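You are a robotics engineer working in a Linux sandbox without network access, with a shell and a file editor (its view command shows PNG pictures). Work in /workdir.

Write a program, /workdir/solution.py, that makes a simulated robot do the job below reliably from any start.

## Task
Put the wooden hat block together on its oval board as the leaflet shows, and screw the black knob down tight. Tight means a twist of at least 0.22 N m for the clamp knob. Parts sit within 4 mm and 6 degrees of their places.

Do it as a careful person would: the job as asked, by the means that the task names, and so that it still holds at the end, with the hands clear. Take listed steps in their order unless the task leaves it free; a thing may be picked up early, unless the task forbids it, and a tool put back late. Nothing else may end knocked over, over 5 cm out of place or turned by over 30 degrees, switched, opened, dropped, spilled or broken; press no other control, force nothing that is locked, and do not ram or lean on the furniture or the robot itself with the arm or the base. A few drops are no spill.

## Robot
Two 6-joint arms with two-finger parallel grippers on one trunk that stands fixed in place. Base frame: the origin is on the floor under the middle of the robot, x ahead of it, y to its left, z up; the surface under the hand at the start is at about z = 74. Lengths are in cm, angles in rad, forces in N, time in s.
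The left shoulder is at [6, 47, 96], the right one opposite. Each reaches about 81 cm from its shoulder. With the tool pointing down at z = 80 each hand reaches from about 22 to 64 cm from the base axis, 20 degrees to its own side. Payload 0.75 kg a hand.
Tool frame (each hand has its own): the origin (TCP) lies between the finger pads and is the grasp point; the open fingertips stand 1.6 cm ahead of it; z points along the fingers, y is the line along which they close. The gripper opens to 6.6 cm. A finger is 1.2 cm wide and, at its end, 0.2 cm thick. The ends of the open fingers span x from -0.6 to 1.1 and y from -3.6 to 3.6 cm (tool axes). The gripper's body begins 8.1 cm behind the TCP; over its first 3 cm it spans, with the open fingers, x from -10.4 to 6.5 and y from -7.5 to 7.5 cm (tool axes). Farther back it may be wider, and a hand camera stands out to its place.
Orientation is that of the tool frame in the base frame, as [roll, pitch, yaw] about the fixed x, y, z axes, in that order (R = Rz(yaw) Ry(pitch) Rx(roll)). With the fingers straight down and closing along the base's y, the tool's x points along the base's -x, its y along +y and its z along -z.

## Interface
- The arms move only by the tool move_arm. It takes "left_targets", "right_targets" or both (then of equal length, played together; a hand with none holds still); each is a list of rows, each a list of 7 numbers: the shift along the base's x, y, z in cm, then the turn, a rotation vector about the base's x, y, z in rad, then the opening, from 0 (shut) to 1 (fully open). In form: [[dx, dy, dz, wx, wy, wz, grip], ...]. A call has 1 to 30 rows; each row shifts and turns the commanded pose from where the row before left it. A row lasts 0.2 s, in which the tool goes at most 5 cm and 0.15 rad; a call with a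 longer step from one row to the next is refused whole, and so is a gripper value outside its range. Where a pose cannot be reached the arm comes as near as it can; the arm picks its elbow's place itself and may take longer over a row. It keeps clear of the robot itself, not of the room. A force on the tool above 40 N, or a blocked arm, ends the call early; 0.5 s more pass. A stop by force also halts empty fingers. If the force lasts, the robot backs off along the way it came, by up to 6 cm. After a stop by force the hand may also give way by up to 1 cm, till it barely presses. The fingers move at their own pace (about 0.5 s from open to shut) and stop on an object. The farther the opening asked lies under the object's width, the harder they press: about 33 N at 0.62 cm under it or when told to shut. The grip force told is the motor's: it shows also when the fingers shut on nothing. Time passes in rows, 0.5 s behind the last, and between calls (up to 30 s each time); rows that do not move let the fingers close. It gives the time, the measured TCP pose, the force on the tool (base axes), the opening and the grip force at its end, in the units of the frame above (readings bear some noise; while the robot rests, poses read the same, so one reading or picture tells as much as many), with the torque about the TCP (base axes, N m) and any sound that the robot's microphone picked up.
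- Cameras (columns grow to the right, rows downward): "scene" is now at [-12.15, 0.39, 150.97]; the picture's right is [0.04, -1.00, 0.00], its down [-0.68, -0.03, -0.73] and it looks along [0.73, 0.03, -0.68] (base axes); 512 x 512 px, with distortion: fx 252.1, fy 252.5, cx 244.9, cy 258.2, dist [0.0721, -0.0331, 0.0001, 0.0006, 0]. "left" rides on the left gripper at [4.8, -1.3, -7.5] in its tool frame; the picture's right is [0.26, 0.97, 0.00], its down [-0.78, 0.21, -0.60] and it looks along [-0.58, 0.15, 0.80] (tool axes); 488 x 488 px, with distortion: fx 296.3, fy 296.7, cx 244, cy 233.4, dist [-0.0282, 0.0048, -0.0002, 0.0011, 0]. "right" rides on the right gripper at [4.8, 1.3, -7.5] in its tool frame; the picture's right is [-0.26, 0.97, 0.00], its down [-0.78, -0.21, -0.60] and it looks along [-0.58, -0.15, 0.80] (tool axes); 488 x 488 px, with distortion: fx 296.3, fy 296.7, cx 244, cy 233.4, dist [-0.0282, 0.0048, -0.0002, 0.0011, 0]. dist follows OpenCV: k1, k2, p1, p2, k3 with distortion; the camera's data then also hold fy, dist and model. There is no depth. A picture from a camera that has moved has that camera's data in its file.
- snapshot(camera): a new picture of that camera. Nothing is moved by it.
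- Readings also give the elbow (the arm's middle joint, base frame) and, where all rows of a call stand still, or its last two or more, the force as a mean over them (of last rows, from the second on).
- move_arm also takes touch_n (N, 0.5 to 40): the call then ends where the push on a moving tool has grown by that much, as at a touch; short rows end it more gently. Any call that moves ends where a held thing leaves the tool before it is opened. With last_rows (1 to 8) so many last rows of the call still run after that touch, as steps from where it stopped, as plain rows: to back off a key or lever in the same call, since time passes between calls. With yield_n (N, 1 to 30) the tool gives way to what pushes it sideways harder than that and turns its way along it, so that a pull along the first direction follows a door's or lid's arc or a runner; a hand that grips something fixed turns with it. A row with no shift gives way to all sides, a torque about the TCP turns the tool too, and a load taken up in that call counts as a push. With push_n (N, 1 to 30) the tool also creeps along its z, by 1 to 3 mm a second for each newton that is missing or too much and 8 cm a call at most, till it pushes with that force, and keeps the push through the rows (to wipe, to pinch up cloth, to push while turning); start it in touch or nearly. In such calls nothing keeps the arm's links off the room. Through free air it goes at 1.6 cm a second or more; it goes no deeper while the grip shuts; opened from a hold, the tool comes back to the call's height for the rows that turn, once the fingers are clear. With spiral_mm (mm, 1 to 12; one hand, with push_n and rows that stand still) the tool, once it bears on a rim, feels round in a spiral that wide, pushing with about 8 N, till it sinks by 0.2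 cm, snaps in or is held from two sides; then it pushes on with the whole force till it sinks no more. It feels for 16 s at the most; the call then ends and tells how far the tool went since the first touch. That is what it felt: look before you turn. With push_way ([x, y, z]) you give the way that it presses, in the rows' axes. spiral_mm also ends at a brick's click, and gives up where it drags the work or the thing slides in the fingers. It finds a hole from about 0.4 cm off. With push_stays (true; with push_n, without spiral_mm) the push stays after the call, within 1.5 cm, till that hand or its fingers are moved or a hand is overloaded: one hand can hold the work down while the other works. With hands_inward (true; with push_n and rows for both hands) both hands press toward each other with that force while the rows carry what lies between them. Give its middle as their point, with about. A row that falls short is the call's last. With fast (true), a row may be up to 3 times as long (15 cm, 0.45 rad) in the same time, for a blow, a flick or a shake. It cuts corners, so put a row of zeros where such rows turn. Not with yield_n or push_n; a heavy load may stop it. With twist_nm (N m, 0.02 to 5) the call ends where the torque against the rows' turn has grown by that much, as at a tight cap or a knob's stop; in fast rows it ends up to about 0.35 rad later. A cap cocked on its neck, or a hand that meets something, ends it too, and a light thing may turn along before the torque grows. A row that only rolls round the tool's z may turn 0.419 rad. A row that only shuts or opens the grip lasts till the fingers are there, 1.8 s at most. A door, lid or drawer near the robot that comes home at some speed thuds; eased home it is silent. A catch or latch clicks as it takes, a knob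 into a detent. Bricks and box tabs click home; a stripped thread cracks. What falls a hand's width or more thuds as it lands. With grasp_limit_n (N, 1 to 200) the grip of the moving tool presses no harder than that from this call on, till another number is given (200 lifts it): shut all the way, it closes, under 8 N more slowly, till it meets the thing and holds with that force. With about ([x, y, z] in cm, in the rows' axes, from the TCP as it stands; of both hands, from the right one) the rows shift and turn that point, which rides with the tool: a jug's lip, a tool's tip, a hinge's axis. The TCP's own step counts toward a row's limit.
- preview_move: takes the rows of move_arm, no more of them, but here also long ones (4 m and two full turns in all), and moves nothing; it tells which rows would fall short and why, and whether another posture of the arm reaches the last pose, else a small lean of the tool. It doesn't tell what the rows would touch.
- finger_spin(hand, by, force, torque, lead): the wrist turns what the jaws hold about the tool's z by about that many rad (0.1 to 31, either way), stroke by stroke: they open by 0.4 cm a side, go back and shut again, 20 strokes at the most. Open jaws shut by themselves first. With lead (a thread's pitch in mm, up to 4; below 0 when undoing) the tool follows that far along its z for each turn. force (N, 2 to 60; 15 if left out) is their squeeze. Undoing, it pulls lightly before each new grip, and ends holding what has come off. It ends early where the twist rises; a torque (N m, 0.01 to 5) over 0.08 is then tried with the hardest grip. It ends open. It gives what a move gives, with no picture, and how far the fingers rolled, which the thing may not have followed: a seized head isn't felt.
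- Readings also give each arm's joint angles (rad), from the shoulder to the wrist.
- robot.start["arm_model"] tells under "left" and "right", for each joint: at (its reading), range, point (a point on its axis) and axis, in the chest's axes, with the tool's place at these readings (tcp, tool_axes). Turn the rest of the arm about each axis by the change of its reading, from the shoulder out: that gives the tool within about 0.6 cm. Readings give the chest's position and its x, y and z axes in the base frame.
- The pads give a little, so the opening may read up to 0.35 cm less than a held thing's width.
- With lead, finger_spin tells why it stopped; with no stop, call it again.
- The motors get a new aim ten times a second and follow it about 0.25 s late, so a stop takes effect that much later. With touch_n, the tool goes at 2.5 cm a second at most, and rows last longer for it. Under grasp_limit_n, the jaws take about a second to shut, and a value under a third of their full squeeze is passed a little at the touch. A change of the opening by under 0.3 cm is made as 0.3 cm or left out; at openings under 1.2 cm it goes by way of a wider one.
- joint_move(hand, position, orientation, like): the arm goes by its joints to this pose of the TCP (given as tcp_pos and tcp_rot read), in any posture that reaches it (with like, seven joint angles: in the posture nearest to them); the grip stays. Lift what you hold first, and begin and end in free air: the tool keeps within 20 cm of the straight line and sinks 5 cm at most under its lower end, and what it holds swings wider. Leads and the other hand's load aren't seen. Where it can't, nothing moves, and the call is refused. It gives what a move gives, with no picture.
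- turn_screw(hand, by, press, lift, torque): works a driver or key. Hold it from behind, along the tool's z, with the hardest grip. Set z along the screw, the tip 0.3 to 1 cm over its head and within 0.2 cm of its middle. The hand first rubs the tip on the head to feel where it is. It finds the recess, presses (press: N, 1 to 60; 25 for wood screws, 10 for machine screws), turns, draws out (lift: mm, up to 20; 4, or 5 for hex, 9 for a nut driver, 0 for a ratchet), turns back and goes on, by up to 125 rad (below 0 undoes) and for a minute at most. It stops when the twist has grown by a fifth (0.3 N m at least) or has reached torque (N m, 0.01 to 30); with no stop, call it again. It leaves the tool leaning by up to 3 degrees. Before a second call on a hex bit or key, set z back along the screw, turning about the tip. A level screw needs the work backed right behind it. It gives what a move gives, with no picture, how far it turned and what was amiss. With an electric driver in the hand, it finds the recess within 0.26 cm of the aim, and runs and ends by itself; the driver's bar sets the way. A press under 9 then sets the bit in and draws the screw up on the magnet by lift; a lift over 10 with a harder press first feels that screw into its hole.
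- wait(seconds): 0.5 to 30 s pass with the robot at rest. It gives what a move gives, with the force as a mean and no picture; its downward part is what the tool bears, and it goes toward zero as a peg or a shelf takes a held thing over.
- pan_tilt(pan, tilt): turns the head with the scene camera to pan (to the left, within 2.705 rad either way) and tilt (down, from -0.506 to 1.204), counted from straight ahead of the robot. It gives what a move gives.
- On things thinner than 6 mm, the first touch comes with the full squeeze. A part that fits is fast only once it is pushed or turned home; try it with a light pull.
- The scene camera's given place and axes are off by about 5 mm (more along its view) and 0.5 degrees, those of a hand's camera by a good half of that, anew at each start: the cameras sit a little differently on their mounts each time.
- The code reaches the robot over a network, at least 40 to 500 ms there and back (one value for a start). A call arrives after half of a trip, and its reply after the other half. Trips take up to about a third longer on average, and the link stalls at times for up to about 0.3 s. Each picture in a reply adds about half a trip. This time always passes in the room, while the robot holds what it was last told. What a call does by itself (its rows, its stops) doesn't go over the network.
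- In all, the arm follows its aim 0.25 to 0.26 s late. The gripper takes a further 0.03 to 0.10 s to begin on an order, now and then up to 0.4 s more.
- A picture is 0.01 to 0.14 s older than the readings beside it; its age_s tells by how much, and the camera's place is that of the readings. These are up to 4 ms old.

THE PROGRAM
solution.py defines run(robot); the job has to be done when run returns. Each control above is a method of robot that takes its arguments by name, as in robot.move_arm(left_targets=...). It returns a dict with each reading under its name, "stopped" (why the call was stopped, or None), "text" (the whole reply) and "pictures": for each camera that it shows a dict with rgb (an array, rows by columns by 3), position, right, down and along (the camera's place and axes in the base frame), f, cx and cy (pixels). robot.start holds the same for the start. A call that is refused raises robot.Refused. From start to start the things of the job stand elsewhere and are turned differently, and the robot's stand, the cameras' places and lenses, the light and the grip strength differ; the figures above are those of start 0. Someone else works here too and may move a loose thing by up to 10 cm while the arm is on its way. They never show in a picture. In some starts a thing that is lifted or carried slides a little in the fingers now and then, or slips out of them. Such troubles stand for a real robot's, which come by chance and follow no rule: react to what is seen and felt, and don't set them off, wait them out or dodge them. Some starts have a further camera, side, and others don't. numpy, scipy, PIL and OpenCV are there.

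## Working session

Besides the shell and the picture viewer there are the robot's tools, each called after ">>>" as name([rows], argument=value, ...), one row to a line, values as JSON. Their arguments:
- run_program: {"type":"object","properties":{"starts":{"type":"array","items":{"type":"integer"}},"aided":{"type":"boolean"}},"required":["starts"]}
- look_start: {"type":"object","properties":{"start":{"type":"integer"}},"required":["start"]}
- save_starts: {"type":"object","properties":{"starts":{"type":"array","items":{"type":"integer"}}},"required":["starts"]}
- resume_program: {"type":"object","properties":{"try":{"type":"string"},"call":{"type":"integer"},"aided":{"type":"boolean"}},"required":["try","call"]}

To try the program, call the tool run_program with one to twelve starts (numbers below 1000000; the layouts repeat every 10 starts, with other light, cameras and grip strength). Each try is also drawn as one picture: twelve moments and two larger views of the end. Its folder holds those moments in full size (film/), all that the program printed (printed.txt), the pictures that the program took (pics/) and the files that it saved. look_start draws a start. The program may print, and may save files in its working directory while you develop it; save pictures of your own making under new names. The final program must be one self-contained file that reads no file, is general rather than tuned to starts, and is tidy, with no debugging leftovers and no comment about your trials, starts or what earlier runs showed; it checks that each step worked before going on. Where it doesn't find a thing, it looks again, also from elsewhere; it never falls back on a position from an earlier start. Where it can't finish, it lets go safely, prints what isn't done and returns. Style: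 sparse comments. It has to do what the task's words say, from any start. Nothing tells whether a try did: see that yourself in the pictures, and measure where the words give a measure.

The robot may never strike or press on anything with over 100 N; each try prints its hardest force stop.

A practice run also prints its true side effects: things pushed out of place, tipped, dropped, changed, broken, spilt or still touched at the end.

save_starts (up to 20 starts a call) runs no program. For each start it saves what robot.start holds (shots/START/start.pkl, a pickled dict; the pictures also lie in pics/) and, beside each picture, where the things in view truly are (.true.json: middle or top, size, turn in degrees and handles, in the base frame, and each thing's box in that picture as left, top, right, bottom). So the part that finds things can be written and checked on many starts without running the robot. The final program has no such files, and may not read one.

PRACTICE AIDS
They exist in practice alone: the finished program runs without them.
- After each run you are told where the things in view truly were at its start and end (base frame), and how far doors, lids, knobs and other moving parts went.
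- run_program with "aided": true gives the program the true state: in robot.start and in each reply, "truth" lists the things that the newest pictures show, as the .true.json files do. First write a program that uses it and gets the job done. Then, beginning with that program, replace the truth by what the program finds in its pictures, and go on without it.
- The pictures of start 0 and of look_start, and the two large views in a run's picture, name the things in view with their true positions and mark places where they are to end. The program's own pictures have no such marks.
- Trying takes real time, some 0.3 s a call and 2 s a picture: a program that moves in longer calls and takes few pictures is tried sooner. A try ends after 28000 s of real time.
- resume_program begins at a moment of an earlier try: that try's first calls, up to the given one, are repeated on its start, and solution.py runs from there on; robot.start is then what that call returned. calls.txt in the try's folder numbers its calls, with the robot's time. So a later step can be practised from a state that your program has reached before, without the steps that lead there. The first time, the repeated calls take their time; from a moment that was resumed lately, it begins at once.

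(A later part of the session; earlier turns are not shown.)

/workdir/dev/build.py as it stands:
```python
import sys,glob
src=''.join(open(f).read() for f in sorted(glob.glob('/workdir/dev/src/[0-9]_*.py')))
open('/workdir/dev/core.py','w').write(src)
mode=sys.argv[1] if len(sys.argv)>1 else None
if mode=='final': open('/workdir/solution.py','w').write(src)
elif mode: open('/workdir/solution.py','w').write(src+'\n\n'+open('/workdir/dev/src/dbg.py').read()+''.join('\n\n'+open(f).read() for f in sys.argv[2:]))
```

```bash
cd /workdir/dev; sed -n 1,339p src/1_base.py
```

```text
"""Puts the wooden hat block together on its oval board and screws the clamp knob tight.

Lengths are in cm, angles in rad, and poses are 4 x 4 matrices in the base frame.
"""
import collections
import contextlib
import copy
import itertools

import cv2
import numpy as np
from scipy.spatial import ConvexHull
from scipy.spatial.transform import Rotation

TABLE = 74.0
UP = np.array([0.0, 0.0, 1.0])
HANDS = ("left", "right")


class Trouble(Exception):
    """A step did not work; the job looks again and takes it up afresh."""


# ---------------------------------------------------------------- geometry

def rot(w):
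    return cv2.Rodrigues(np.asarray(w, float))[0]


def about(axis, angle):
    """Rotations about the base's x (0), y (1) or z (2), for one angle or many."""
    angle = np.asarray(angle, float)
    R = np.zeros(angle.shape + (3, 3))
    i, j = (axis + 1) % 3, (axis + 2) % 3
    R[..., axis, axis] = 1
    R[..., i, i] = R[..., j, j] = np.cos(angle)
    R[..., j, i], R[..., i, j] = np.sin(angle), -np.sin(angle)
    return R


def frame(R=np.eye(3), p=(0, 0, 0)):
    R, p = np.asarray(R, float), np.asarray(p, float)
    T = np.zeros(np.broadcast_shapes(R.shape[:-2], p.shape[:-1]) + (4, 4))
    T[..., :3, :3], T[..., :3, 3], T[..., 3, 3] = R, p, 1
    return T


def shifted(T, d):
    return frame(T[..., :3, :3], T[..., :3, 3] + d)


def inv(T):
    return frame(T[:3, :3].T, -T[:3, :3].T @ T[:3, 3])


def apply(T, P):
    if T.ndim == 2:
        return np.asarray(P) @ T[:3, :3].T + T[:3, 3]
    return P @ T[:, :3, :3].swapaxes(1, 2) + T[:, None, :3, 3]


def nudge(T, d):
    return frame(rot(d[3:]) @ T[..., :3, :3], T[..., :3, 3] + d[:3])


def gap(A, B):
    return np.r_[A[:3, 3] - B[:3, 3], Rotation.from_matrix(A[:3, :3] @ B[:3, :3].T).as_rotvec()]


def norm(v):
    return np.linalg.norm(v, axis=-1)


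def unit(v):
    return v / (norm(v)[..., None] + 1e-12)


def ramp(v, zero, one):
    return np.clip((v - zero) / (one - zero), 0, 1)


def levelled(shape, T):
    """The pose that a shape takes on the bare table, from one in which it leans."""
    axis = T[:3, np.abs(T[2, :3]).argmax()]
    axis = axis * np.sign(axis[2])
    R = rot(unit(np.cross(axis, UP)) * np.arccos(min(axis[2], 1))) @ T[:3, :3]
    return frame(R, (*T[:2, 3], TABLE - (shape.A @ R[2]).min()))


def level(xy, z):
    return np.c_[np.asarray(xy, float), np.full(len(xy), z)]


def oval(a, b, t):
    return np.c_[a * np.cos(t), b * np.sin(t)]


def circle(r, at=(0, 0), n=16):
    return oval(r, r, np.arange(n) * 2 * np.pi / n) + at


def rectangle(x, y):
    return np.array([(x, y), (-x, y), (-x, -y), (x, -y)])


def grid(lo, hi, step):
    axes = [np.linspace(a, b, int(np.ceil((b - a) / step)) + 1) for a, b in zip(lo, hi)]
    return np.stack(np.meshgrid(*axes), -1).reshape(-1, len(lo))


def disc(at, radius, step):
    xy = grid((-radius, -radius), (radius, radius), step)
    return xy[norm(xy) <= radius] + at[:2]


# ---------------------------------------------------------------- the things of the job

PLAIN, HOLE, STEEL = range(3)


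class Shape:
    """Edges to match against pictures, and convex solids that hide and obstruct."""

    def __init__(self):
        self.edges, self.solids, self.outlines = [], [], {}

    def add_edges(self, A, B, n1, n2, tag):
        crease = (np.sum(n1 * n2, 1) < 0.85) | (tag == HOLE)
        self.edges.append(np.c_[A, B, n1, n2, crease, np.full(len(A), tag)])

    def solid(self, V):
        hull = ConvexHull(V)
        planes = hull.equations[np.unique(hull.equations.round(4), axis=0, return_index=True)[1]]
        mid = (V.min(0) + V.max(0)) / 2
        self.solids.append((planes, V[hull.vertices], mid, norm(V - mid).max()))
        return hull

    def convex(self, *rings, tag=PLAIN):
        V = np.vstack(rings)
        hull = self.solid(V)
        face, corner = np.nonzero(hull.neighbors > np.arange(len(hull.neighbors))[:, None])
        A, B = (V[hull.simplices[face, (corner + k) % 3]] for k in (1, 2))
        n1, n2 = hull.equations[face, :3], hull.equations[hull.neighbors[face, corner], :3]
        keep = np.sum(n1 * n2, 1) < 1 - 1e-7
        self.add_edges(A[keep], B[keep], n1[keep], n2[keep], tag)
        return self

    def prism(self, xy, height):
        after = np.roll(xy, -1, 0)
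        side = unit(np.cross(level(after - xy, 0), UP))
        up = np.tile(UP, (len(xy), 1))
        self.add_edges(level(xy, 0), level(after, 0), side, -up, PLAIN)
        self.add_edges(level(xy, height), level(after, height), side, up, PLAIN)
        self.add_edges(level(xy, 0), level(xy, height), side, np.roll(side, 1, 0), PLAIN)
        return self

    def hole(self, at, radius, z):
        A, up = level(circle(radius, at, 24), z), np.tile(UP, (24, 1))
        self.add_edges(A, np.roll(A, -1, 0), up, up, HOLE)
        return self

    def done(self):
        E = np.vstack(self.edges)
        cuts = np.ceil(norm(E[:, 3:6] - E[:, :3]) + 1e-6).astype(int)
        step = (np.arange(cuts.sum()) - np.repeat(np.cumsum(cuts) - cuts, cuts))[:, None]
        E = np.repeat(E, cuts, 0)
        piece = (E[:, 3:6] - E[:, :3]) / np.repeat(cuts, cuts)[:, None]
        self.A, self.B = E[:, :3] + piece * step, E[:, :3] + piece * (step + 1)
        self.n1, self.n2, self.crease, self.tag = E[:, 6:9], E[:, 9:12], E[:, 12] > 0, E[:, 13].astype(int)
        cells = np.floor(self.A / 0.9)
        self.skin = self.A[np.unique(cells, axis=0, return_index=True)[1]]
        self.height = self.A[:, 2].max()
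        self.core = UP * self.A[self.tag == PLAIN, 2].max() / 2
        return self


FEET, BOARD_TOP, PIN_TOP, ROD_TOP = 0.2, 1.6, 3.2, 13.3
LONG_PIN, SHORT_PIN = (5.93, 8.721), (10.684, 4.024)
BRIMS = {"long": dict(outer=(14.07, 12.645), inner=(9.411, 7.962), spans=(0.88, 0.875), middle=-np.pi / 2,
                      origin=(0, -8.8), holes=((5.92, -0.043), (-5.92, -0.043))),
         "short": dict(outer=(14.052, 12.539), inner=(9.31, 7.861), spans=(0.677, 0.673), middle=0.0,
                       origin=(10.65, 0), holes=((0.031, 4.024), (0.031, -4.024)))}


def board_shape():
    xy = oval(15.2, 13.7, np.arange(96) * np.pi / 48)
    shape = Shape().prism(xy, BOARD_TOP)
    shape.solid(np.r_[level(xy[::2], 0), level(xy[::2], BOARD_TOP)])
    for at in np.r_[rectangle(*LONG_PIN), rectangle(*SHORT_PIN)]:
        shape.convex(level(circle(0.375, at), BOARD_TOP), level(circle(0.375, at), PIN_TOP - 0.22),
                     level(circle(0.26, at), PIN_TOP), tag=STEEL)
    return shape.convex(level(circle(0.385), BOARD_TOP), level(circle(0.375), ROD_TOP - 0.08),
                        level(circle(0.29), ROD_TOP), tag=STEEL)


def brim_shape(outer, inner, spans, middle, origin, holes):
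    out, within = (oval(*axes, middle + np.linspace(-s, s, 33)) - origin for axes, s in zip((outer, inner), spans))
    shape = Shape().prism(np.r_[out, within[::-1]], 2.2)
    for i in range(0, 32, 4):
        xy = np.r_[out[i:i + 5:2], within[i:i + 5:4]]
        shape.solid(np.r_[level(xy, 0), level(xy, 2.2)])
    for at in holes:
        shape.hole(at, 0.453, 2.2)
    return shape


def side_shape():
    rings = []
    for z, inset in [(0, 0)] + [(6.594 + 2.606 * np.sin(u), 2.345 * (1 - np.cos(u)))
                                for u in np.linspace(0, np.pi / 2, 8)]:
        a, b = np.array([9.143, 7.589]) - inset - 0.0142 * z
        t = np.arcsin(2.366 / b)
        rings.append(level(oval(a, b, np.linspace(t - np.pi, -t, 25)) + (0, 5.05), z))
    return Shape().convex(*rings)


def end_shape():
    rings = [level([(-2.684, 2.396), (-2.684, -2.396)], z) for z in (0, 8.4)]
    for z, inset in [(0, 0)] + [(6.488 + 2.712 * np.sin(u), 2.096 * (1 - np.cos(u)))
                                for u in np.linspace(0, 0.7825, 4)]:
        a, b = np.array([9.21, 7.691]) - inset - 0.0243 * z
        t = np.arcsin(2.396 / b)
        rings.append(level(oval(a, b, np.linspace(-t, t, 7)) - (6.5, 0), z))
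    return Shape().convex(*rings)


def centre_shape():
    return Shape().convex(level(rectangle(3.39, 2.0), 0), level(rectangle(3.79, 2.4), 1.4),
                          level(rectangle(3.8, 2.4), 8.4)).hole((0, 0), 0.477, 8.4)


def bar_shape():
    xy = oval(1, 1, (np.arange(40) + 0.5) * np.pi / 20)
    xy = np.sign(xy) * np.sqrt(np.abs(xy))
    rings = [level(xy * (6.63 - inset, 2.358 - inset), z) for z, inset in ((0, 0.05), (1.33, 0), (1.81, 0.13))]
    return Shape().convex(*rings, level(xy * (3.0, 1.06), 2.0)).hole((0, 0), 0.478, 2.0)


def knob_shape():
    shape = Shape().convex(level(circle(1.81, n=24), 0.76), level(circle(1.81, n=24), 1.87),
                           level(circle(1.69, n=24), 2.0)).hole((0, 0), 0.426, 2.0)
    return shape.convex(level(circle(0.8), 0), level(circle(0.8), 0.76), tag=STEEL)


def leaflet_shape():
    return Shape().convex(level(rectangle(21, 9.65), 0), level(rectangle(21, 0.1) + (0, 4.5), 26.5))


def hat_shape():
    shape = Shape().convex(level(circle(14), 0), level(circle(14), 2))
    return shape.convex(level(circle(9.5), 2), level(circle(8.5), 9), level(circle(6), 11.5))


def finger_ring(sign, z, x0, x1, thickness):
    return [(x, sign * y, z) for x in (x0, x1) for y in ((1.6 - z) * 0.097, thickness)]


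FINGER = ((1.6, -0.12, 0.88, 0.16), (-3.5, -1.94, 1.9, 2.38), (-4.6, -2.4, 3.0, 2.8), (-5.8, -2.7, 3.2, 3.0),
          (-8.1, -2.2, 2.4, 3.0))
PINCH = np.array([0.38, 0.0, 1.5])


def finger_shape(sign):
    shape = Shape().convex(*(finger_ring(sign, *ring) for ring in FINGER[:2]))
    shape.solid(np.vstack([finger_ring(sign, *ring) for ring in FINGER[1:]]))
    return shape


SHAPES = {kind: shape.done() for kind, shape in dict(
    board=board_shape(), long=brim_shape(**BRIMS["long"]), short=brim_shape(**BRIMS["short"]), side=side_shape(),
    end=end_shape(), centre=centre_shape(), bar=bar_shape(), knob=knob_shape(), leaflet=leaflet_shape(),
    hat=hat_shape(), finger=finger_shape(1), thumb=finger_shape(-1)).items()}

# The leaflet's order, with each kind's place on the board; a pair's second place is half a turn on.
SEATS = dict(long=(0, -8.678, BOARD_TOP), short=(10.653, 0, BOARD_TOP), side=(0, -5.15, BOARD_TOP),
             end=(6.53, 0, BOARD_TOP), centre=(0, 0, BOARD_TOP), bar=(0, 0, 10.0), knob=(0, 0, 12.0))
PAIRS = ("long", "short", "side", "end")
HEAVY = ("side", "end", "centre")
PARTS = [f"{kind} {i}" for kind in SEATS for i in range(1, 3 if kind in PAIRS else 2)]
TITLES = dict(long="long brim piece", short="short brim piece", side="crown side piece", end="crown end piece",
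              centre="centre block", bar="crease bar", knob="clamp knob")


def kind_of(name):
    return name.split()[0]


def title(name):
    return TITLES[kind_of(name)]


def seats_of(kind):
    count = 12 if kind == "knob" else 2
    return frame(about(2, np.arange(count) * 2 * np.pi / count)) @ frame(p=SEATS[kind])


# ---------------------------------------------------------------- the arm's kinematics

SHOULDERS = {"left": np.array([6.0, 47.0, 96.0]), "right": np.array([6.0, -47.0, 96.0])}
DECK = np.array([21.5, 0.0, 81.5])  # the front edge of the robot's deck, with the room that it keeps from it
UPPER_ARM, FOREARM, WRIST = np.array([5.955, 0.0, 30.0]), 30.0, 19.975
CRANK = np.arctan2(UPPER_ARM[0], UPPER_ARM[2])
DOWN, OPEN = about(1, np.pi), 6.6
PARKED = {hand: frame(about(2, 0.2 * side) @ DOWN, (27, 56 * side, 108)) for hand, side in zip(HANDS, (1, -1))}


def forward(hand, q):
    """The tool's pose at these joint angles, and its motion per joint."""
    point, R, axes, points = SHOULDERS[hand], np.eye(3), [], []
    links = (UP * 0, UPPER_ARM, UP * FOREARM, UP * 0, UP * 0, UP * WRIST)
    for angle, axis, link in zip(q, (2, 1, 1, 2, 1, 2), links):
        axes.append(R[:, axis])
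        points.append(point)
        R = R @ about(axis, angle)
        point = point + R @ link
    return frame(R, point), np.c_[np.cross(axes, point - np.array(points)), axes].T


def backward(hand, T):
    """Joint angles for one tool pose or many; out of reach the elbow comes out straight."""
    w = T[..., :3, 3] - T[..., :3, 2] * WRIST - SHOULDERS[hand]
    upper = norm(UPPER_ARM)
    bend = np.arccos(np.clip((np.sum(w * w, -1) - upper ** 2 - FOREARM ** 2) / (2 * upper * FOREARM), -1, 1))
    pan = np.arctan2(w[..., 1], w[..., 0])
    pitch = np.arctan2(norm(w[..., :2]), w[..., 2]) - np.arctan2(FOREARM * np.sin(bend), upper + FOREARM * np.cos(bend))
    M = (about(2, pan) @ about(1, pitch + bend)).swapaxes(-1, -2) @ T[..., :3, :3]
    return np.stack([pan, pitch - CRANK, bend + CRANK, np.arctan2(M[..., 1, 2], M[..., 0, 2]),
                     np.arccos(np.clip(M[..., 2, 2], -1, 1)), np.arctan2(M[..., 2, 1], -M[..., 2, 0])], -1)


def strain(q, spare=1.0):
    """How awkward a posture is; infinite near a joint's end, a straight elbow or a straight wrist."""
    _, pitch, elbow, twist, wrist, roll = np.moveaxis(q, -1, 0)
    bend = elbow - CRANK
    fit = ((bend > 0.16 + 0.18 * spare) & (bend < 2.65) & (pitch < 1.2 - 0.04 * spare) & (pitch > -1.3)
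           & (np.abs(twist) < 2.2 - 0.4 * spare) & (wrist > 0.2 + 0.15 * spare) & (wrist < 2.17 - 0.1 * spare)
           & (np.abs(roll) < 3.03 - 0.15 * spare))
    cost = ramp(bend, 0.7, 0.3) ** 2 + ramp(wrist, 0.7, 0.3) ** 2 + 0.3 * ramp(np.abs(roll), 2.3, 2.9)
    return np.where(fit, cost + 0.2 * twist ** 2, np.inf)
```

```bash
cd /workdir; ls runs/060_start34 | head; tail -75 runs/060_start34/calls.txt | awk '{printf "%s | ", $0} END {print ""}' | cut -c1-3000; ls runs/060_start34/pics | tail -30 | tr '\n' ' '; echo; uniq -c runs/060_start34/printed.txt; cat dev/multi.py dev/logv.py dev/res.py
```

```text
calls.txt
film
film.png
pics
printed.txt
solution.py
533 1135.7 s move_arm | 534 1135.9 s snapshot | 535 1139.5 s move_arm | 536 1143.1 s move_arm | 537 1145.2 s move_arm | 538 1146.7 s move_arm | 539 1148.0 s move_arm | 540 1149.4 s move_arm | 541 1150.7 s move_arm | 542 1152.0 s move_arm | 543 1153.5 s move_arm | 544 1155.0 s move_arm | 545 1156.9 s move_arm | 546 1160.8 s move_arm | 547 1161.1 s snapshot | 548 1167.8 s move_arm | 549 1168.1 s snapshot | 550 1172.9 s move_arm | 551 1173.1 s snapshot | 552 1178.0 s move_arm | 553 1178.2 s snapshot | 554 1184.6 s move_arm | 555 1184.8 s snapshot | 556 1188.4 s move_arm | 557 1192.0 s move_arm | 558 1194.1 s move_arm | 559 1195.6 s move_arm | 560 1196.9 s move_arm | 561 1198.2 s move_arm | 562 1199.5 s move_arm | 563 1200.9 s move_arm | 564 1202.5 s move_arm | 565 1203.4 s move_arm | 566 1204.9 s move_arm | 567 1207.1 s move_arm | 568 1211.2 s move_arm | 569 1211.4 s snapshot | 570 1213.8 s move_arm | 571 1219.2 s move_arm | 572 1219.4 s snapshot | 573 1224.0 s move_arm | 574 1224.3 s snapshot | 575 1228.9 s move_arm | 576 1229.1 s snapshot | 577 1235.4 s move_arm | 578 1235.6 s snapshot | 579 1239.2 s move_arm |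 580 1242.5 s move_arm | 581 1244.6 s move_arm | 582 1246.3 s move_arm | 583 1247.7 s move_arm | 584 1249.0 s move_arm | 585 1250.3 s move_arm | 586 1251.6 s move_arm | 587 1253.0 s move_arm | 588 1254.1 s move_arm | 589 1255.6 s move_arm | 590 1257.7 s move_arm | 591 1261.8 s move_arm | 592 1262.0 s snapshot | 593 1265.7 s move_arm | 594 1269.2 s move_arm | 595 1271.3 s move_arm | 596 1272.8 s move_arm | 597 1274.1 s move_arm | 598 1275.5 s move_arm | 599 1276.8 s move_arm | 600 1278.1 s move_arm | 601 1279.4 s move_arm | 602 1280.4 s move_arm | 603 1282.0 s move_arm | 604 1284.1 s move_arm | 605 1288.4 s move_arm | 606 1288.6 s snapshot | 607 1296.4 s move_arm | 
554_left.json 554_left.png 568_left.json 568_left.png 581_left.json 581_left.png 595_left.json 595_left.png 597_scene.json 597_scene.png 599_right.json 599_right.png 601_scene.json 601_scene.png 603_left.json 603_left.png 617_left.json 617_left.png 620_scene.json 620_scene.png 622_right.json 622_right.png 624_scene.json 624_scene.png 626_left.json 626_left.png 640_left.json 640_left.png 654_left.json 654_left.png 
      1 Taking it up afresh: the crown side piece left the fingers.
      1 Taking it up afresh: the crown end piece left the fingers.
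      3 Taking it up afresh: the knob is not on the rod.
     40 Taking it up afresh: the left arm does not reach.
      1 Not done: the knob is not known to be tight.
import sys; sys.path.insert(0,'/workdir/dev')
from logv import *
ims=[]; scale=float(sys.argv[1]); cache={}
for a in sys.argv[2:]:
    run,ns=a.split(':'); L=cache.setdefault(run,None) or load(run); cache[run]=L
    for n in ns.split(','):
        raw=n.endswith('r'); n=int(n.rstrip('r'))
        v=[v for v in L['views'] if v[0]<=n][-1]
        im=overlay(belief_of(v),shot_of(L,v,L.get('base',0)),scale=scale,names=['finger left'] if raw else None); cv2.putText(im,'%s %d %s'%(run[4:],v[0],v[1]),(5,20),0,.6,(255,255,0),2); ims.append(im)
tile(ims,min(len(ims),3 if len(ims)>4 or len(ims)==3 else 2),'/tmp/v.png')
import sys; sys.path.insert(0,'/workdir/dev')
from dtools import *
def load(run):
    d=glob.glob('/workdir/runs/'+(run if '_' in str(run) else '%03d_*'%int(run)))[0]
    return pickle.load(open(d+'/log.pkl','rb'))
def belief_of(v):
    b=Belief(); b.__dict__.update(copy.deepcopy(v[3])); b.P=b.P.astype(float); return b
def unpack(p): return p if np.ndim(p['rgb'])==3 else {**p,'rgb':cv2.imdecode(p['rgb'],1)}
def shot_of(L,v,base=0):
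    cam=v[2].split()[0]
    for i in range(min(v[0]-base,len(L['log'])-1),-1,-1):
        r=L['log'][i][2]
        if isinstance(r,dict) and cam in (r.get('pictures') or {}): return Shot(unpack(r['pictures'][cam]),cam,dict(v[4]))
def tile(ims,cols,path):
    h=max(i.shape[0] for i in ims); w=max(i.shape[1] for i in ims)
    out=np.zeros((h*((len(ims)+cols-1)//cols),w*cols,3),np.uint8)
    for k,i in enumerate(ims): out[k//cols*h:k//cols*h+i.shape[0],k%cols*w:k%cols*w+i.shape[1]]=i
    cv2.imwrite(path,out[...,::-1])
if __name__=='__main__':
    L=load(sys.argv[1]); want=[int(a) for a in sys.argv[2].split(',')]; scale=float(sys.argv[3]) if len(sys.argv)>3 else 1.3
    base=L.get('base',0); ims=[]
    for n in want:
        vs=[v for v in L['views'] if v[0]<=n]; v=vs[-1]
        im=overlay(belief_of(v),shot_of(L,v,base),scale=scale); cv2.putText(im,'%d %s'%(v[0],v[1]),(5,20),0,.6,(255,255,0),2); ims.append(im)
    tile(ims,min(len(ims),3 if len(ims)>4 else 2),'/tmp/v.png')
def job_at(run,n,pre='cp_'):
    d='/workdir/runs/'+run; cps=sorted(int(f.split(pre)[1][:-4]) for f in glob.glob(d+'/'+pre+'*.pkl')); c=max(x for x in cps if x<=n)
    job=Job.__new__(Job); job.__dict__.update(unshot(pickle.load(open(f'{d}/{pre}{c}.pkl','rb'))))
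    b=Belief(); b.__dict__.update(job.belief); job.belief=b; job.__dict__.setdefault('shunted',collections.Counter())
    for s in (job.scene,job.scene_before,*getattr(job,'args',())[:1]): s is None or s.__dict__.setdefault('gain',job.gains.get(s.camera.split()[0],np.ones(3)))
    for h,dd in list(job.arms.items()):
        a=Arm.__new__(Arm); a.__dict__.update(dd); a.job=job; job.arms[h]=a
    return job

def unshot(v):
    if type(v) is dict and '__shot__' in v:
        s=Shot.__new__(Shot); s.__dict__.update(v['__shot__']); s.image=s.image.astype(np.float32) if s.image.ndim==3 else cv2.imdecode(s.image,1).astype(np.float32)/np.float32(.8); return s
    if type(v) is dict: return {k:unshot(x) for k,x in v.items()}
    if type(v) in (list,tuple): return type(v)(unshot(x) for x in v)
    return v
"""res.py CODE RUN:CALL [RUN:CALL ...]"""
import sys,base64,subprocess,zlib,pickle
code=sys.argv[1]; blobs=[]
for a in sys.argv[2:]:
    run,n=a.split(':'); raw=open(f'/workdir/runs/{run}/cp_{n}.pkl','rb').read(); r=pickle.loads(raw)['reply']
    blobs.append((r['left_tcp_pos']+r['right_tcp_pos']+[r['time_s']],int(n),base64.b64encode(zlib.compress(raw)).decode()))
body=''.join('    '+l+'\n' for l in code.split('\n'))
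open('/tmp/xr.py','w').write(f"import base64 as _b64, zlib as _zl\n_BLOBS={blobs!r}\ndef _main(robot):\n    r=robot.start; _,n,blob=min(_BLOBS,key=lambda b:norm(np.subtract(b[0],[*r['left_tcp_pos'],*r['right_tcp_pos'],r['time_s']])))\n    job=_restore(robot,_zl.decompress(_b64.b64decode(blob)),n)\n{body}")
subprocess.run(['python','/workdir/dev/build.py','dbg','/tmp/xr.py']); print(len(open('/workdir/solution.py').read()))
```

```bash
cd /workdir; python - <<'E'
import cv2,numpy as np
d='runs/060_start34/pics/'
fs=['554_left','568_left','581_left','595_left','599_right','603_left','617_left','640_left','654_left']
ims=[]
for f in fs:
    im=cv2.imread(d+f+'.png'); cv2.putText(im,f,(5,20),0,.6,(0,255,255),2); ims.append(im)
cv2.imwrite('/tmp/v.png',np.vstack([np.hstack(ims[i:i+3]) for i in (0,3,6)]))
E
cat dev/src/dbg.py | head -150
```

```text
import pickle as _pk, os as _os, time as _tm, traceback as _tb, functools as _ft, sys as _sys
np.set_printoptions(precision=3, suppress=True, linewidth=200)
_NAMES={'block board':'board','long brim piece':'long','short brim piece':'short','crown side piece':'side','crown end piece':'end','centre block':'centre','dark crease bar':'bar','clamp knob':'knob'}
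_S=dict(n=0,log=[],job=None,truth=None,t0=_tm.time(),t=0)
def _slim(r):
    r=dict(r)
    if r.get('pictures'): r['pictures']={c:{**p,'rgb':cv2.imencode('.jpg',np.asarray(p['rgb'],np.uint8),[1,98,cv2.IMWRITE_JPEG_SAMPLING_FACTOR,cv2.IMWRITE_JPEG_SAMPLING_FACTOR_444])[1]} for c,p in r['pictures'].items()}
    return r
class _Rec:
    def __init__(s,r): s._r=r; s.start=r.start; s.Refused=r.Refused; _S['log'].append(('start',{},dict(r.start)))
    def __getattr__(s,n):
        if n.startswith('_'): raise AttributeError(n)
        def f(**k):
            _S['n']+=1
            try: r=getattr(s._r,n)(**k)
            except s.Refused as e:
                _S['log'].append((n,k,str(e))); _p('REFUSED',n,e); raise
            _S['log'].append((n,k,_slim(r))); _S['t']=r.get('time_s',_S['t'])
            if r.get('truth'): _S['truth']=r['truth']
            extra=[l[:200] for l in r['text'].split('\n') if l.strip() and not l.startswith(('left_','right_','chest','head','time')) and 'joints allow' not in l and n!='snapshot']
            extra=[l for l in extra if not l.startswith(('stops so far','stopped in'))]
            if r.get('stopped') or extra: _p('NOTE',n,(r.get('stopped') or '')[:100],extra[:4])
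            return r
        return f
_LOG=open('log.txt','w') if __name__!='core' else None
def _p(*a): print('%4d %6.1f'%(_S['n'],_S['t']),*a,file=_LOG,flush=True)
def _P(*a): _p(*a); print(_S['n'],*a)
def _f(m): return '(%.2f %.2f %.2f | %.1f %.1f %.1f)'%(*m[:3],*np.degrees(m[3:]))
def _xy(T): return '(%.1f %.1f %.1f %.0f)'%(*T[:3,3],np.degrees(np.arctan2(T[1,0],T[0,0])))
def _wrap(cls,name,after=None,before=None):
    if not hasattr(cls,name): return
    old=getattr(cls,name)
    def new(s,*a,**k):
        if before: before(s,*a,**k)
        r=old(s,*a,**k)
        if after: after(s,r,*a,**k)
        return r
    setattr(cls,name,new)
def _keep(job,shot,tag):
    _S.setdefault('views',[]).append((_S['n'],tag,shot.camera,copy.copy(job.belief).__dict__|dict(P=job.belief.P.astype(np.float32),slot=dict(job.belief.slot),local=dict(job.belief.local),carrier=dict(job.belief.carrier),joints=dict(job.belief.joints),offsets={h:v.copy() for h,v in job.belief.offsets.items()}),dict(job.gains)))
_fit=fit
def fit(belief,shot,names,widest=10.0):
    r=_fit(belief,shot,names,widest); _S['shares']=r[1]; return r
def _sh(): return ' '.join('%s:%.2f/%d'%(n.replace(' ',''),*v) for n,v in _S.get('shares',{}).items())
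_wrap(Job,'observe',lambda s,r,shot,names,*a:(_keep(s,shot,'observe'),_p('  observe',shot.camera[:5],_sh(),'AMISS %s'%r[1] if r[1] else '')))
_wrap(Job,'look',lambda s,r,c:_S.update(shot=r))
_wrap(Job,'inspect',lambda s,r,shot,name:(_keep(s,shot,'inspect'),_p('  inspect',name,_xy(s.belief.pose(name)))))
def _survey(s,r,*a):
    _keep(s,_S['shot'],'survey'); _p('survey',' '.join(n.replace(' ','')+_xy(s.belief.pose(n)) for n in bodies(s.belief) if n not in s.seated and s.belief.carrier[n] is None),'LOST %s'%s.lost() if s.lost() else '')
_wrap(Job,'survey',_survey)
_wrap(Job,'calibrate',lambda s,r,h:_p('calibrated',h,s.belief.offsets[h][:9],'sd',np.sqrt(np.diag(s.belief.P))[s.belief.slot[h]][:9],'mount',_f(gap(s.belief.local[h+' camera'],s.mounts[h]))))
def _appr(s,r,name,k,aside):
    r=r[0]; G=GRASPS[kind_of(name)][0][r[2]]
    _p('PICK',name,k,'aside' if aside else '','%.2f'%r[0],r[1],'at',apply(G,PINCH).round(1),'lean %.0f'%np.degrees(np.arcsin(G[2,0])),_xy(s.belief.pose(name)),'' if r[3] is None else 'stop '+_xy(r[3]))
_wrap(Job,'approach',_appr)
def _tmiss(s,name,k):
    tr=_S['truth'] or []; P=lambda t:frame(about(2,np.radians(t['yaw'])),[*t['centre'][:2],t['foot_top_z'][0]])
    b=[t for t in tr if t['name']=='block board']; ps=[t for t in tr if _NAMES.get(t['name'])==kind_of(name)]
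    if not b or not ps: return 'T?'
    B=frame(P(b[0])[:3,:3],[*b[0]['centre'][:2],74.2])
    if (B[:3,0]@s.belief.pose('board')[:3,0])<0: B=B@frame(about(2,np.pi))
    ms=[(gap(inv(B@seats_of(kind_of(name))[k])@P(t),np.eye(4)),t) for t in ps]; m,t=min(ms,key=lambda m:norm(m[0][:3]))
    if kind_of(name) in('centre','bar'): m[5]=(m[5]+np.pi/2)%np.pi-np.pi/2
    return 'T(%.2f %.2f %.2f | tilt %s yaw %.0f)'%(*m[:3],t.get('tilt'),np.degrees(m[5]))
_wrap(Job,'gauge',lambda s,r,shot,name,k,*a:(_keep(s,shot,'gauge'),_p('GAUGE',name,r,_f(s.miss(name,k)) if name in s.belief.local else '',_tmiss(s,name,k),_sh())))
_wrap(Job,'gather',lambda s,r,shot,*a:_keep(s,shot,'gather'))
_wrap(Job,'audit',lambda s,r,*a:_p('AUDIT',a,s.faults,' '.join(n.replace(' ','')+_f(s.miss(n,j)) for n,j in s.seated.items())))
_wrap(Job,'hunt',None,lambda s,n:_P('HUNT',n))
_wrap(Job,'spread',None,lambda s,d:_P('SPREAD',d))
_wrap(Job,'push_down',None,lambda s,n:_P('PUSH',n))
_wrap(Job,'dislodge',lambda s,r,n:_P('DISLODGED',_trs(s,n)),lambda s,n:_P('DISLODGE',n,_core(s,n),'flick' if s.flick(kind_of(n),s.belief.pose(n),s.terrain(n)) else 'drag'))
_wrap(Arm,'feel_about',lambda s,r:_p('FELT',_f(gap(s.pose(),s.pose(s.aim)))))
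import builtins as _bi
def print(*a,**k):
    e=_sys.exc_info()[1]
    if not k and e is not None and not isinstance(e,Trouble) and str(a[0]).startswith('Taking'): _p('EXC',_tb.format_exc()[-1200:])
    _bi.print(*a,**k)
_wrap(Job,'find_board',lambda s,r,shot:_p('FOUND BOARD',_xy(s.belief.pose('board'))))
_wrap(Job,'stroke',lambda s,r:_p('STROKE',r[0],len(r[1]),'lean %.0f'%np.degrees(np.arccos(-r[1][0,2,2]))))
_wrap(Job,'knob_height',lambda s,r,h:_p('KNOB est %.2f'%r,_tr('knob'),_tr('bar'),_f(s.miss(KNOB,0))))
_wrap(Job,'turn',lambda s,r,arm,*a:_p('TURN',r[0],np.round(r[1],2),'w',arm.width,s.reply[arm.hand+'_grasp_force'],_f(gap(arm.pose(),arm.pose(arm.aim)))))
_Trouble_init=Trouble.__init__
def _ti(s,*a):
    _Trouble_init(s,*a); j=_S.get('job')
    _p('TROUBLE',a,[f.name for f in _tb.extract_stack() if f.name not in('new','_ti')][-7:],[(arm.load,_xy(j.belief.pose(arm.load)),arm.width) for arm in j.arms.values() if arm.load] if j else '')
Trouble.__init__=_ti
def _watch(s,r,arm):
    n=arm.load; k=min((0,1),key=lambda k:norm(s.miss(n,k)))
    _p('  held',n,'w %.2f'%arm.width,'in hand',_f(gap(s.belief.local[n],_S.get('held',s.belief.local[n]))),'slack',_f(s.belief.offsets[arm.hand][9:]),r,'miss',_f(s.miss(n,k)) if norm(s.miss(n,k)[:2])<5 else '')
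_wrap(Job,'watch',_watch,lambda s,arm:_S.update(held=s.belief.local[arm.load].copy()))
_wrap(Arm,'settle',lambda s,r,goal,*a:_p('  settle',_S['n']-_S['n0'],_f(gap(s.pose(),goal)),'lag',(s.lag*1000).round()),lambda s,*a:_S.update(n0=_S['n']))
_wrap(Arm,'glide',lambda s,r,goal,*a,**k:_p('  glide',_f(gap(s.pose(),np.reshape(goal,(-1,4,4))[-1])),'F',s.job.reply[s.hand+'_force']))
_wrap(Arm,'rise',lambda s,r,*a:_p('  rise',_f(gap(s.pose(),s.pose(s.aim))),'lag',(s.lag*1000).round()))
_wrap(Arm,'grip',lambda s,r,o,**k:_p('  grip %.2f -> %.2f'%(o,s.width),s.job.reply[s.hand+'_grasp_force']))
def _pack(v):
    if isinstance(v,Shot): return {'__shot__':{**v.__dict__,'image':cv2.imencode('.jpg',(v.image*.8+.5).clip(0,255).astype(np.uint8),[1,97,cv2.IMWRITE_JPEG_SAMPLING_FACTOR,cv2.IMWRITE_JPEG_SAMPLING_FACTOR_444])[1]}}
    if type(v) is dict: return {k:_pack(x) for k,x in v.items()}
    if type(v) in (list,tuple): return type(v)(_pack(x) for x in v)
    return v
def _unpack(v):
    if type(v) is dict and '__shot__' in v:
        s=Shot.__new__(Shot); s.__dict__.update(v['__shot__']); s.image=cv2.imdecode(s.image,1).astype(np.float32)/np.float32(.8); return s
    if type(v) is dict: return {k:_unpack(x) for k,x in v.items()}
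    if type(v) in (list,tuple): return type(v)(_unpack(x) for x in v)
    return v
def _dump(s,file,**more):
    d={**s.__dict__,'robot':None,'reply':{k:v for k,v in s.reply.items() if k!='pictures'},'belief':s.belief.__dict__,
       'arms':{h:{k:v for k,v in a.__dict__.items() if k!='job'} for h,a in s.arms.items()},**more}
    d['lenses']={h:copy.copy(x) for h,x in s.lenses.items()}
    for x in d['lenses'].values(): x.image=x.image[:8,:8]
    try: _pk.dump(_pack(d),open(file%_S['n'],'wb'))
    except Exception as e: _p('NO CHECKPOINT',e)
def _core(s,name):
    if name not in s.belief.local: return ''
    T=s.belief.pose(name); P=apply(T,SHAPES[kind_of(name)].A)
    return 'core %s tilt %.0f yaw %.0f'%(((P.min(0)+P.max(0))/2).round(1),np.degrees(np.arccos(np.clip(T[2,2],-1,1))),np.degrees(np.arctan2(T[1,0],T[0,0])))
def _trs(s,name):
    ts=[t for t in (_S['truth'] or []) if _NAMES.get(t['name'])==kind_of(name)]
    return ' '.join('T%s tilt %s yaw %s'%(t['centre'],t.get('tilt'),t['yaw']) for t in ts)
_wrap(Job,'spot',lambda s,r,shot,name,at:(_keep(s,shot,'spot'),_p('SPOT',name,r,_core(s,name),_trs(s,name))),lambda s,shot,name,at:_dump(s,'sp_%d.pkl',args=(shot,name,at),truth=_S['truth']))
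def _checkpoint(s,*a):
    _S['job']=s; _dump(s,'cp_%d.pkl'); _p('CHECKPOINT',a,'real %.0f'%(_tm.time()-_S['t0']))
_wrap(Job,'advance',None,_checkpoint)
def _restore(robot,blob,n):
    job=Job.__new__(Job); job.__dict__.update(_unpack(_pk.loads(blob))); job.robot=robot
    b=Belief(); b.__dict__.update(job.belief); job.belief=b
    for h,d in list(job.arms.items()):
        a=Arm.__new__(Arm); a.sense=np.zeros(6); a.halted=False; a.__dict__.update(d); a.job=job; job.arms[h]=a
    for s in (job.scene,job.scene_before): s is None or s.__dict__.setdefault('gain',job.gains['scene'])
    job.__dict__.setdefault('suspects',[]); job.__dict__.setdefault('shunted',collections.Counter()); _S['n']=_S['base']=n; _S['job']=job; return job
def _tr(word):
    return [(t['foot_top_z'][0],t['yaw']) for t in (_S['truth'] or []) if word in t['name']]
_main=run
def run(robot):
    try: _main(_Rec(robot))
    except Exception: print(''.join(l for l in _tb.format_exc().splitlines(True) if 'in new' not in l and 'r=old' not in l and '^^' not in l)[-900:])
    finally:
        _P('END t %.0f'%_S['t'],'real %.0f cpu %.0f'%(_tm.time()-_S['t0'],_tm.process_time()))
        _pk.dump(dict(log=_S['log'],views=_S.get('views',[]),base=_S.get('base',0)),open('log.pkl','wb'))
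```

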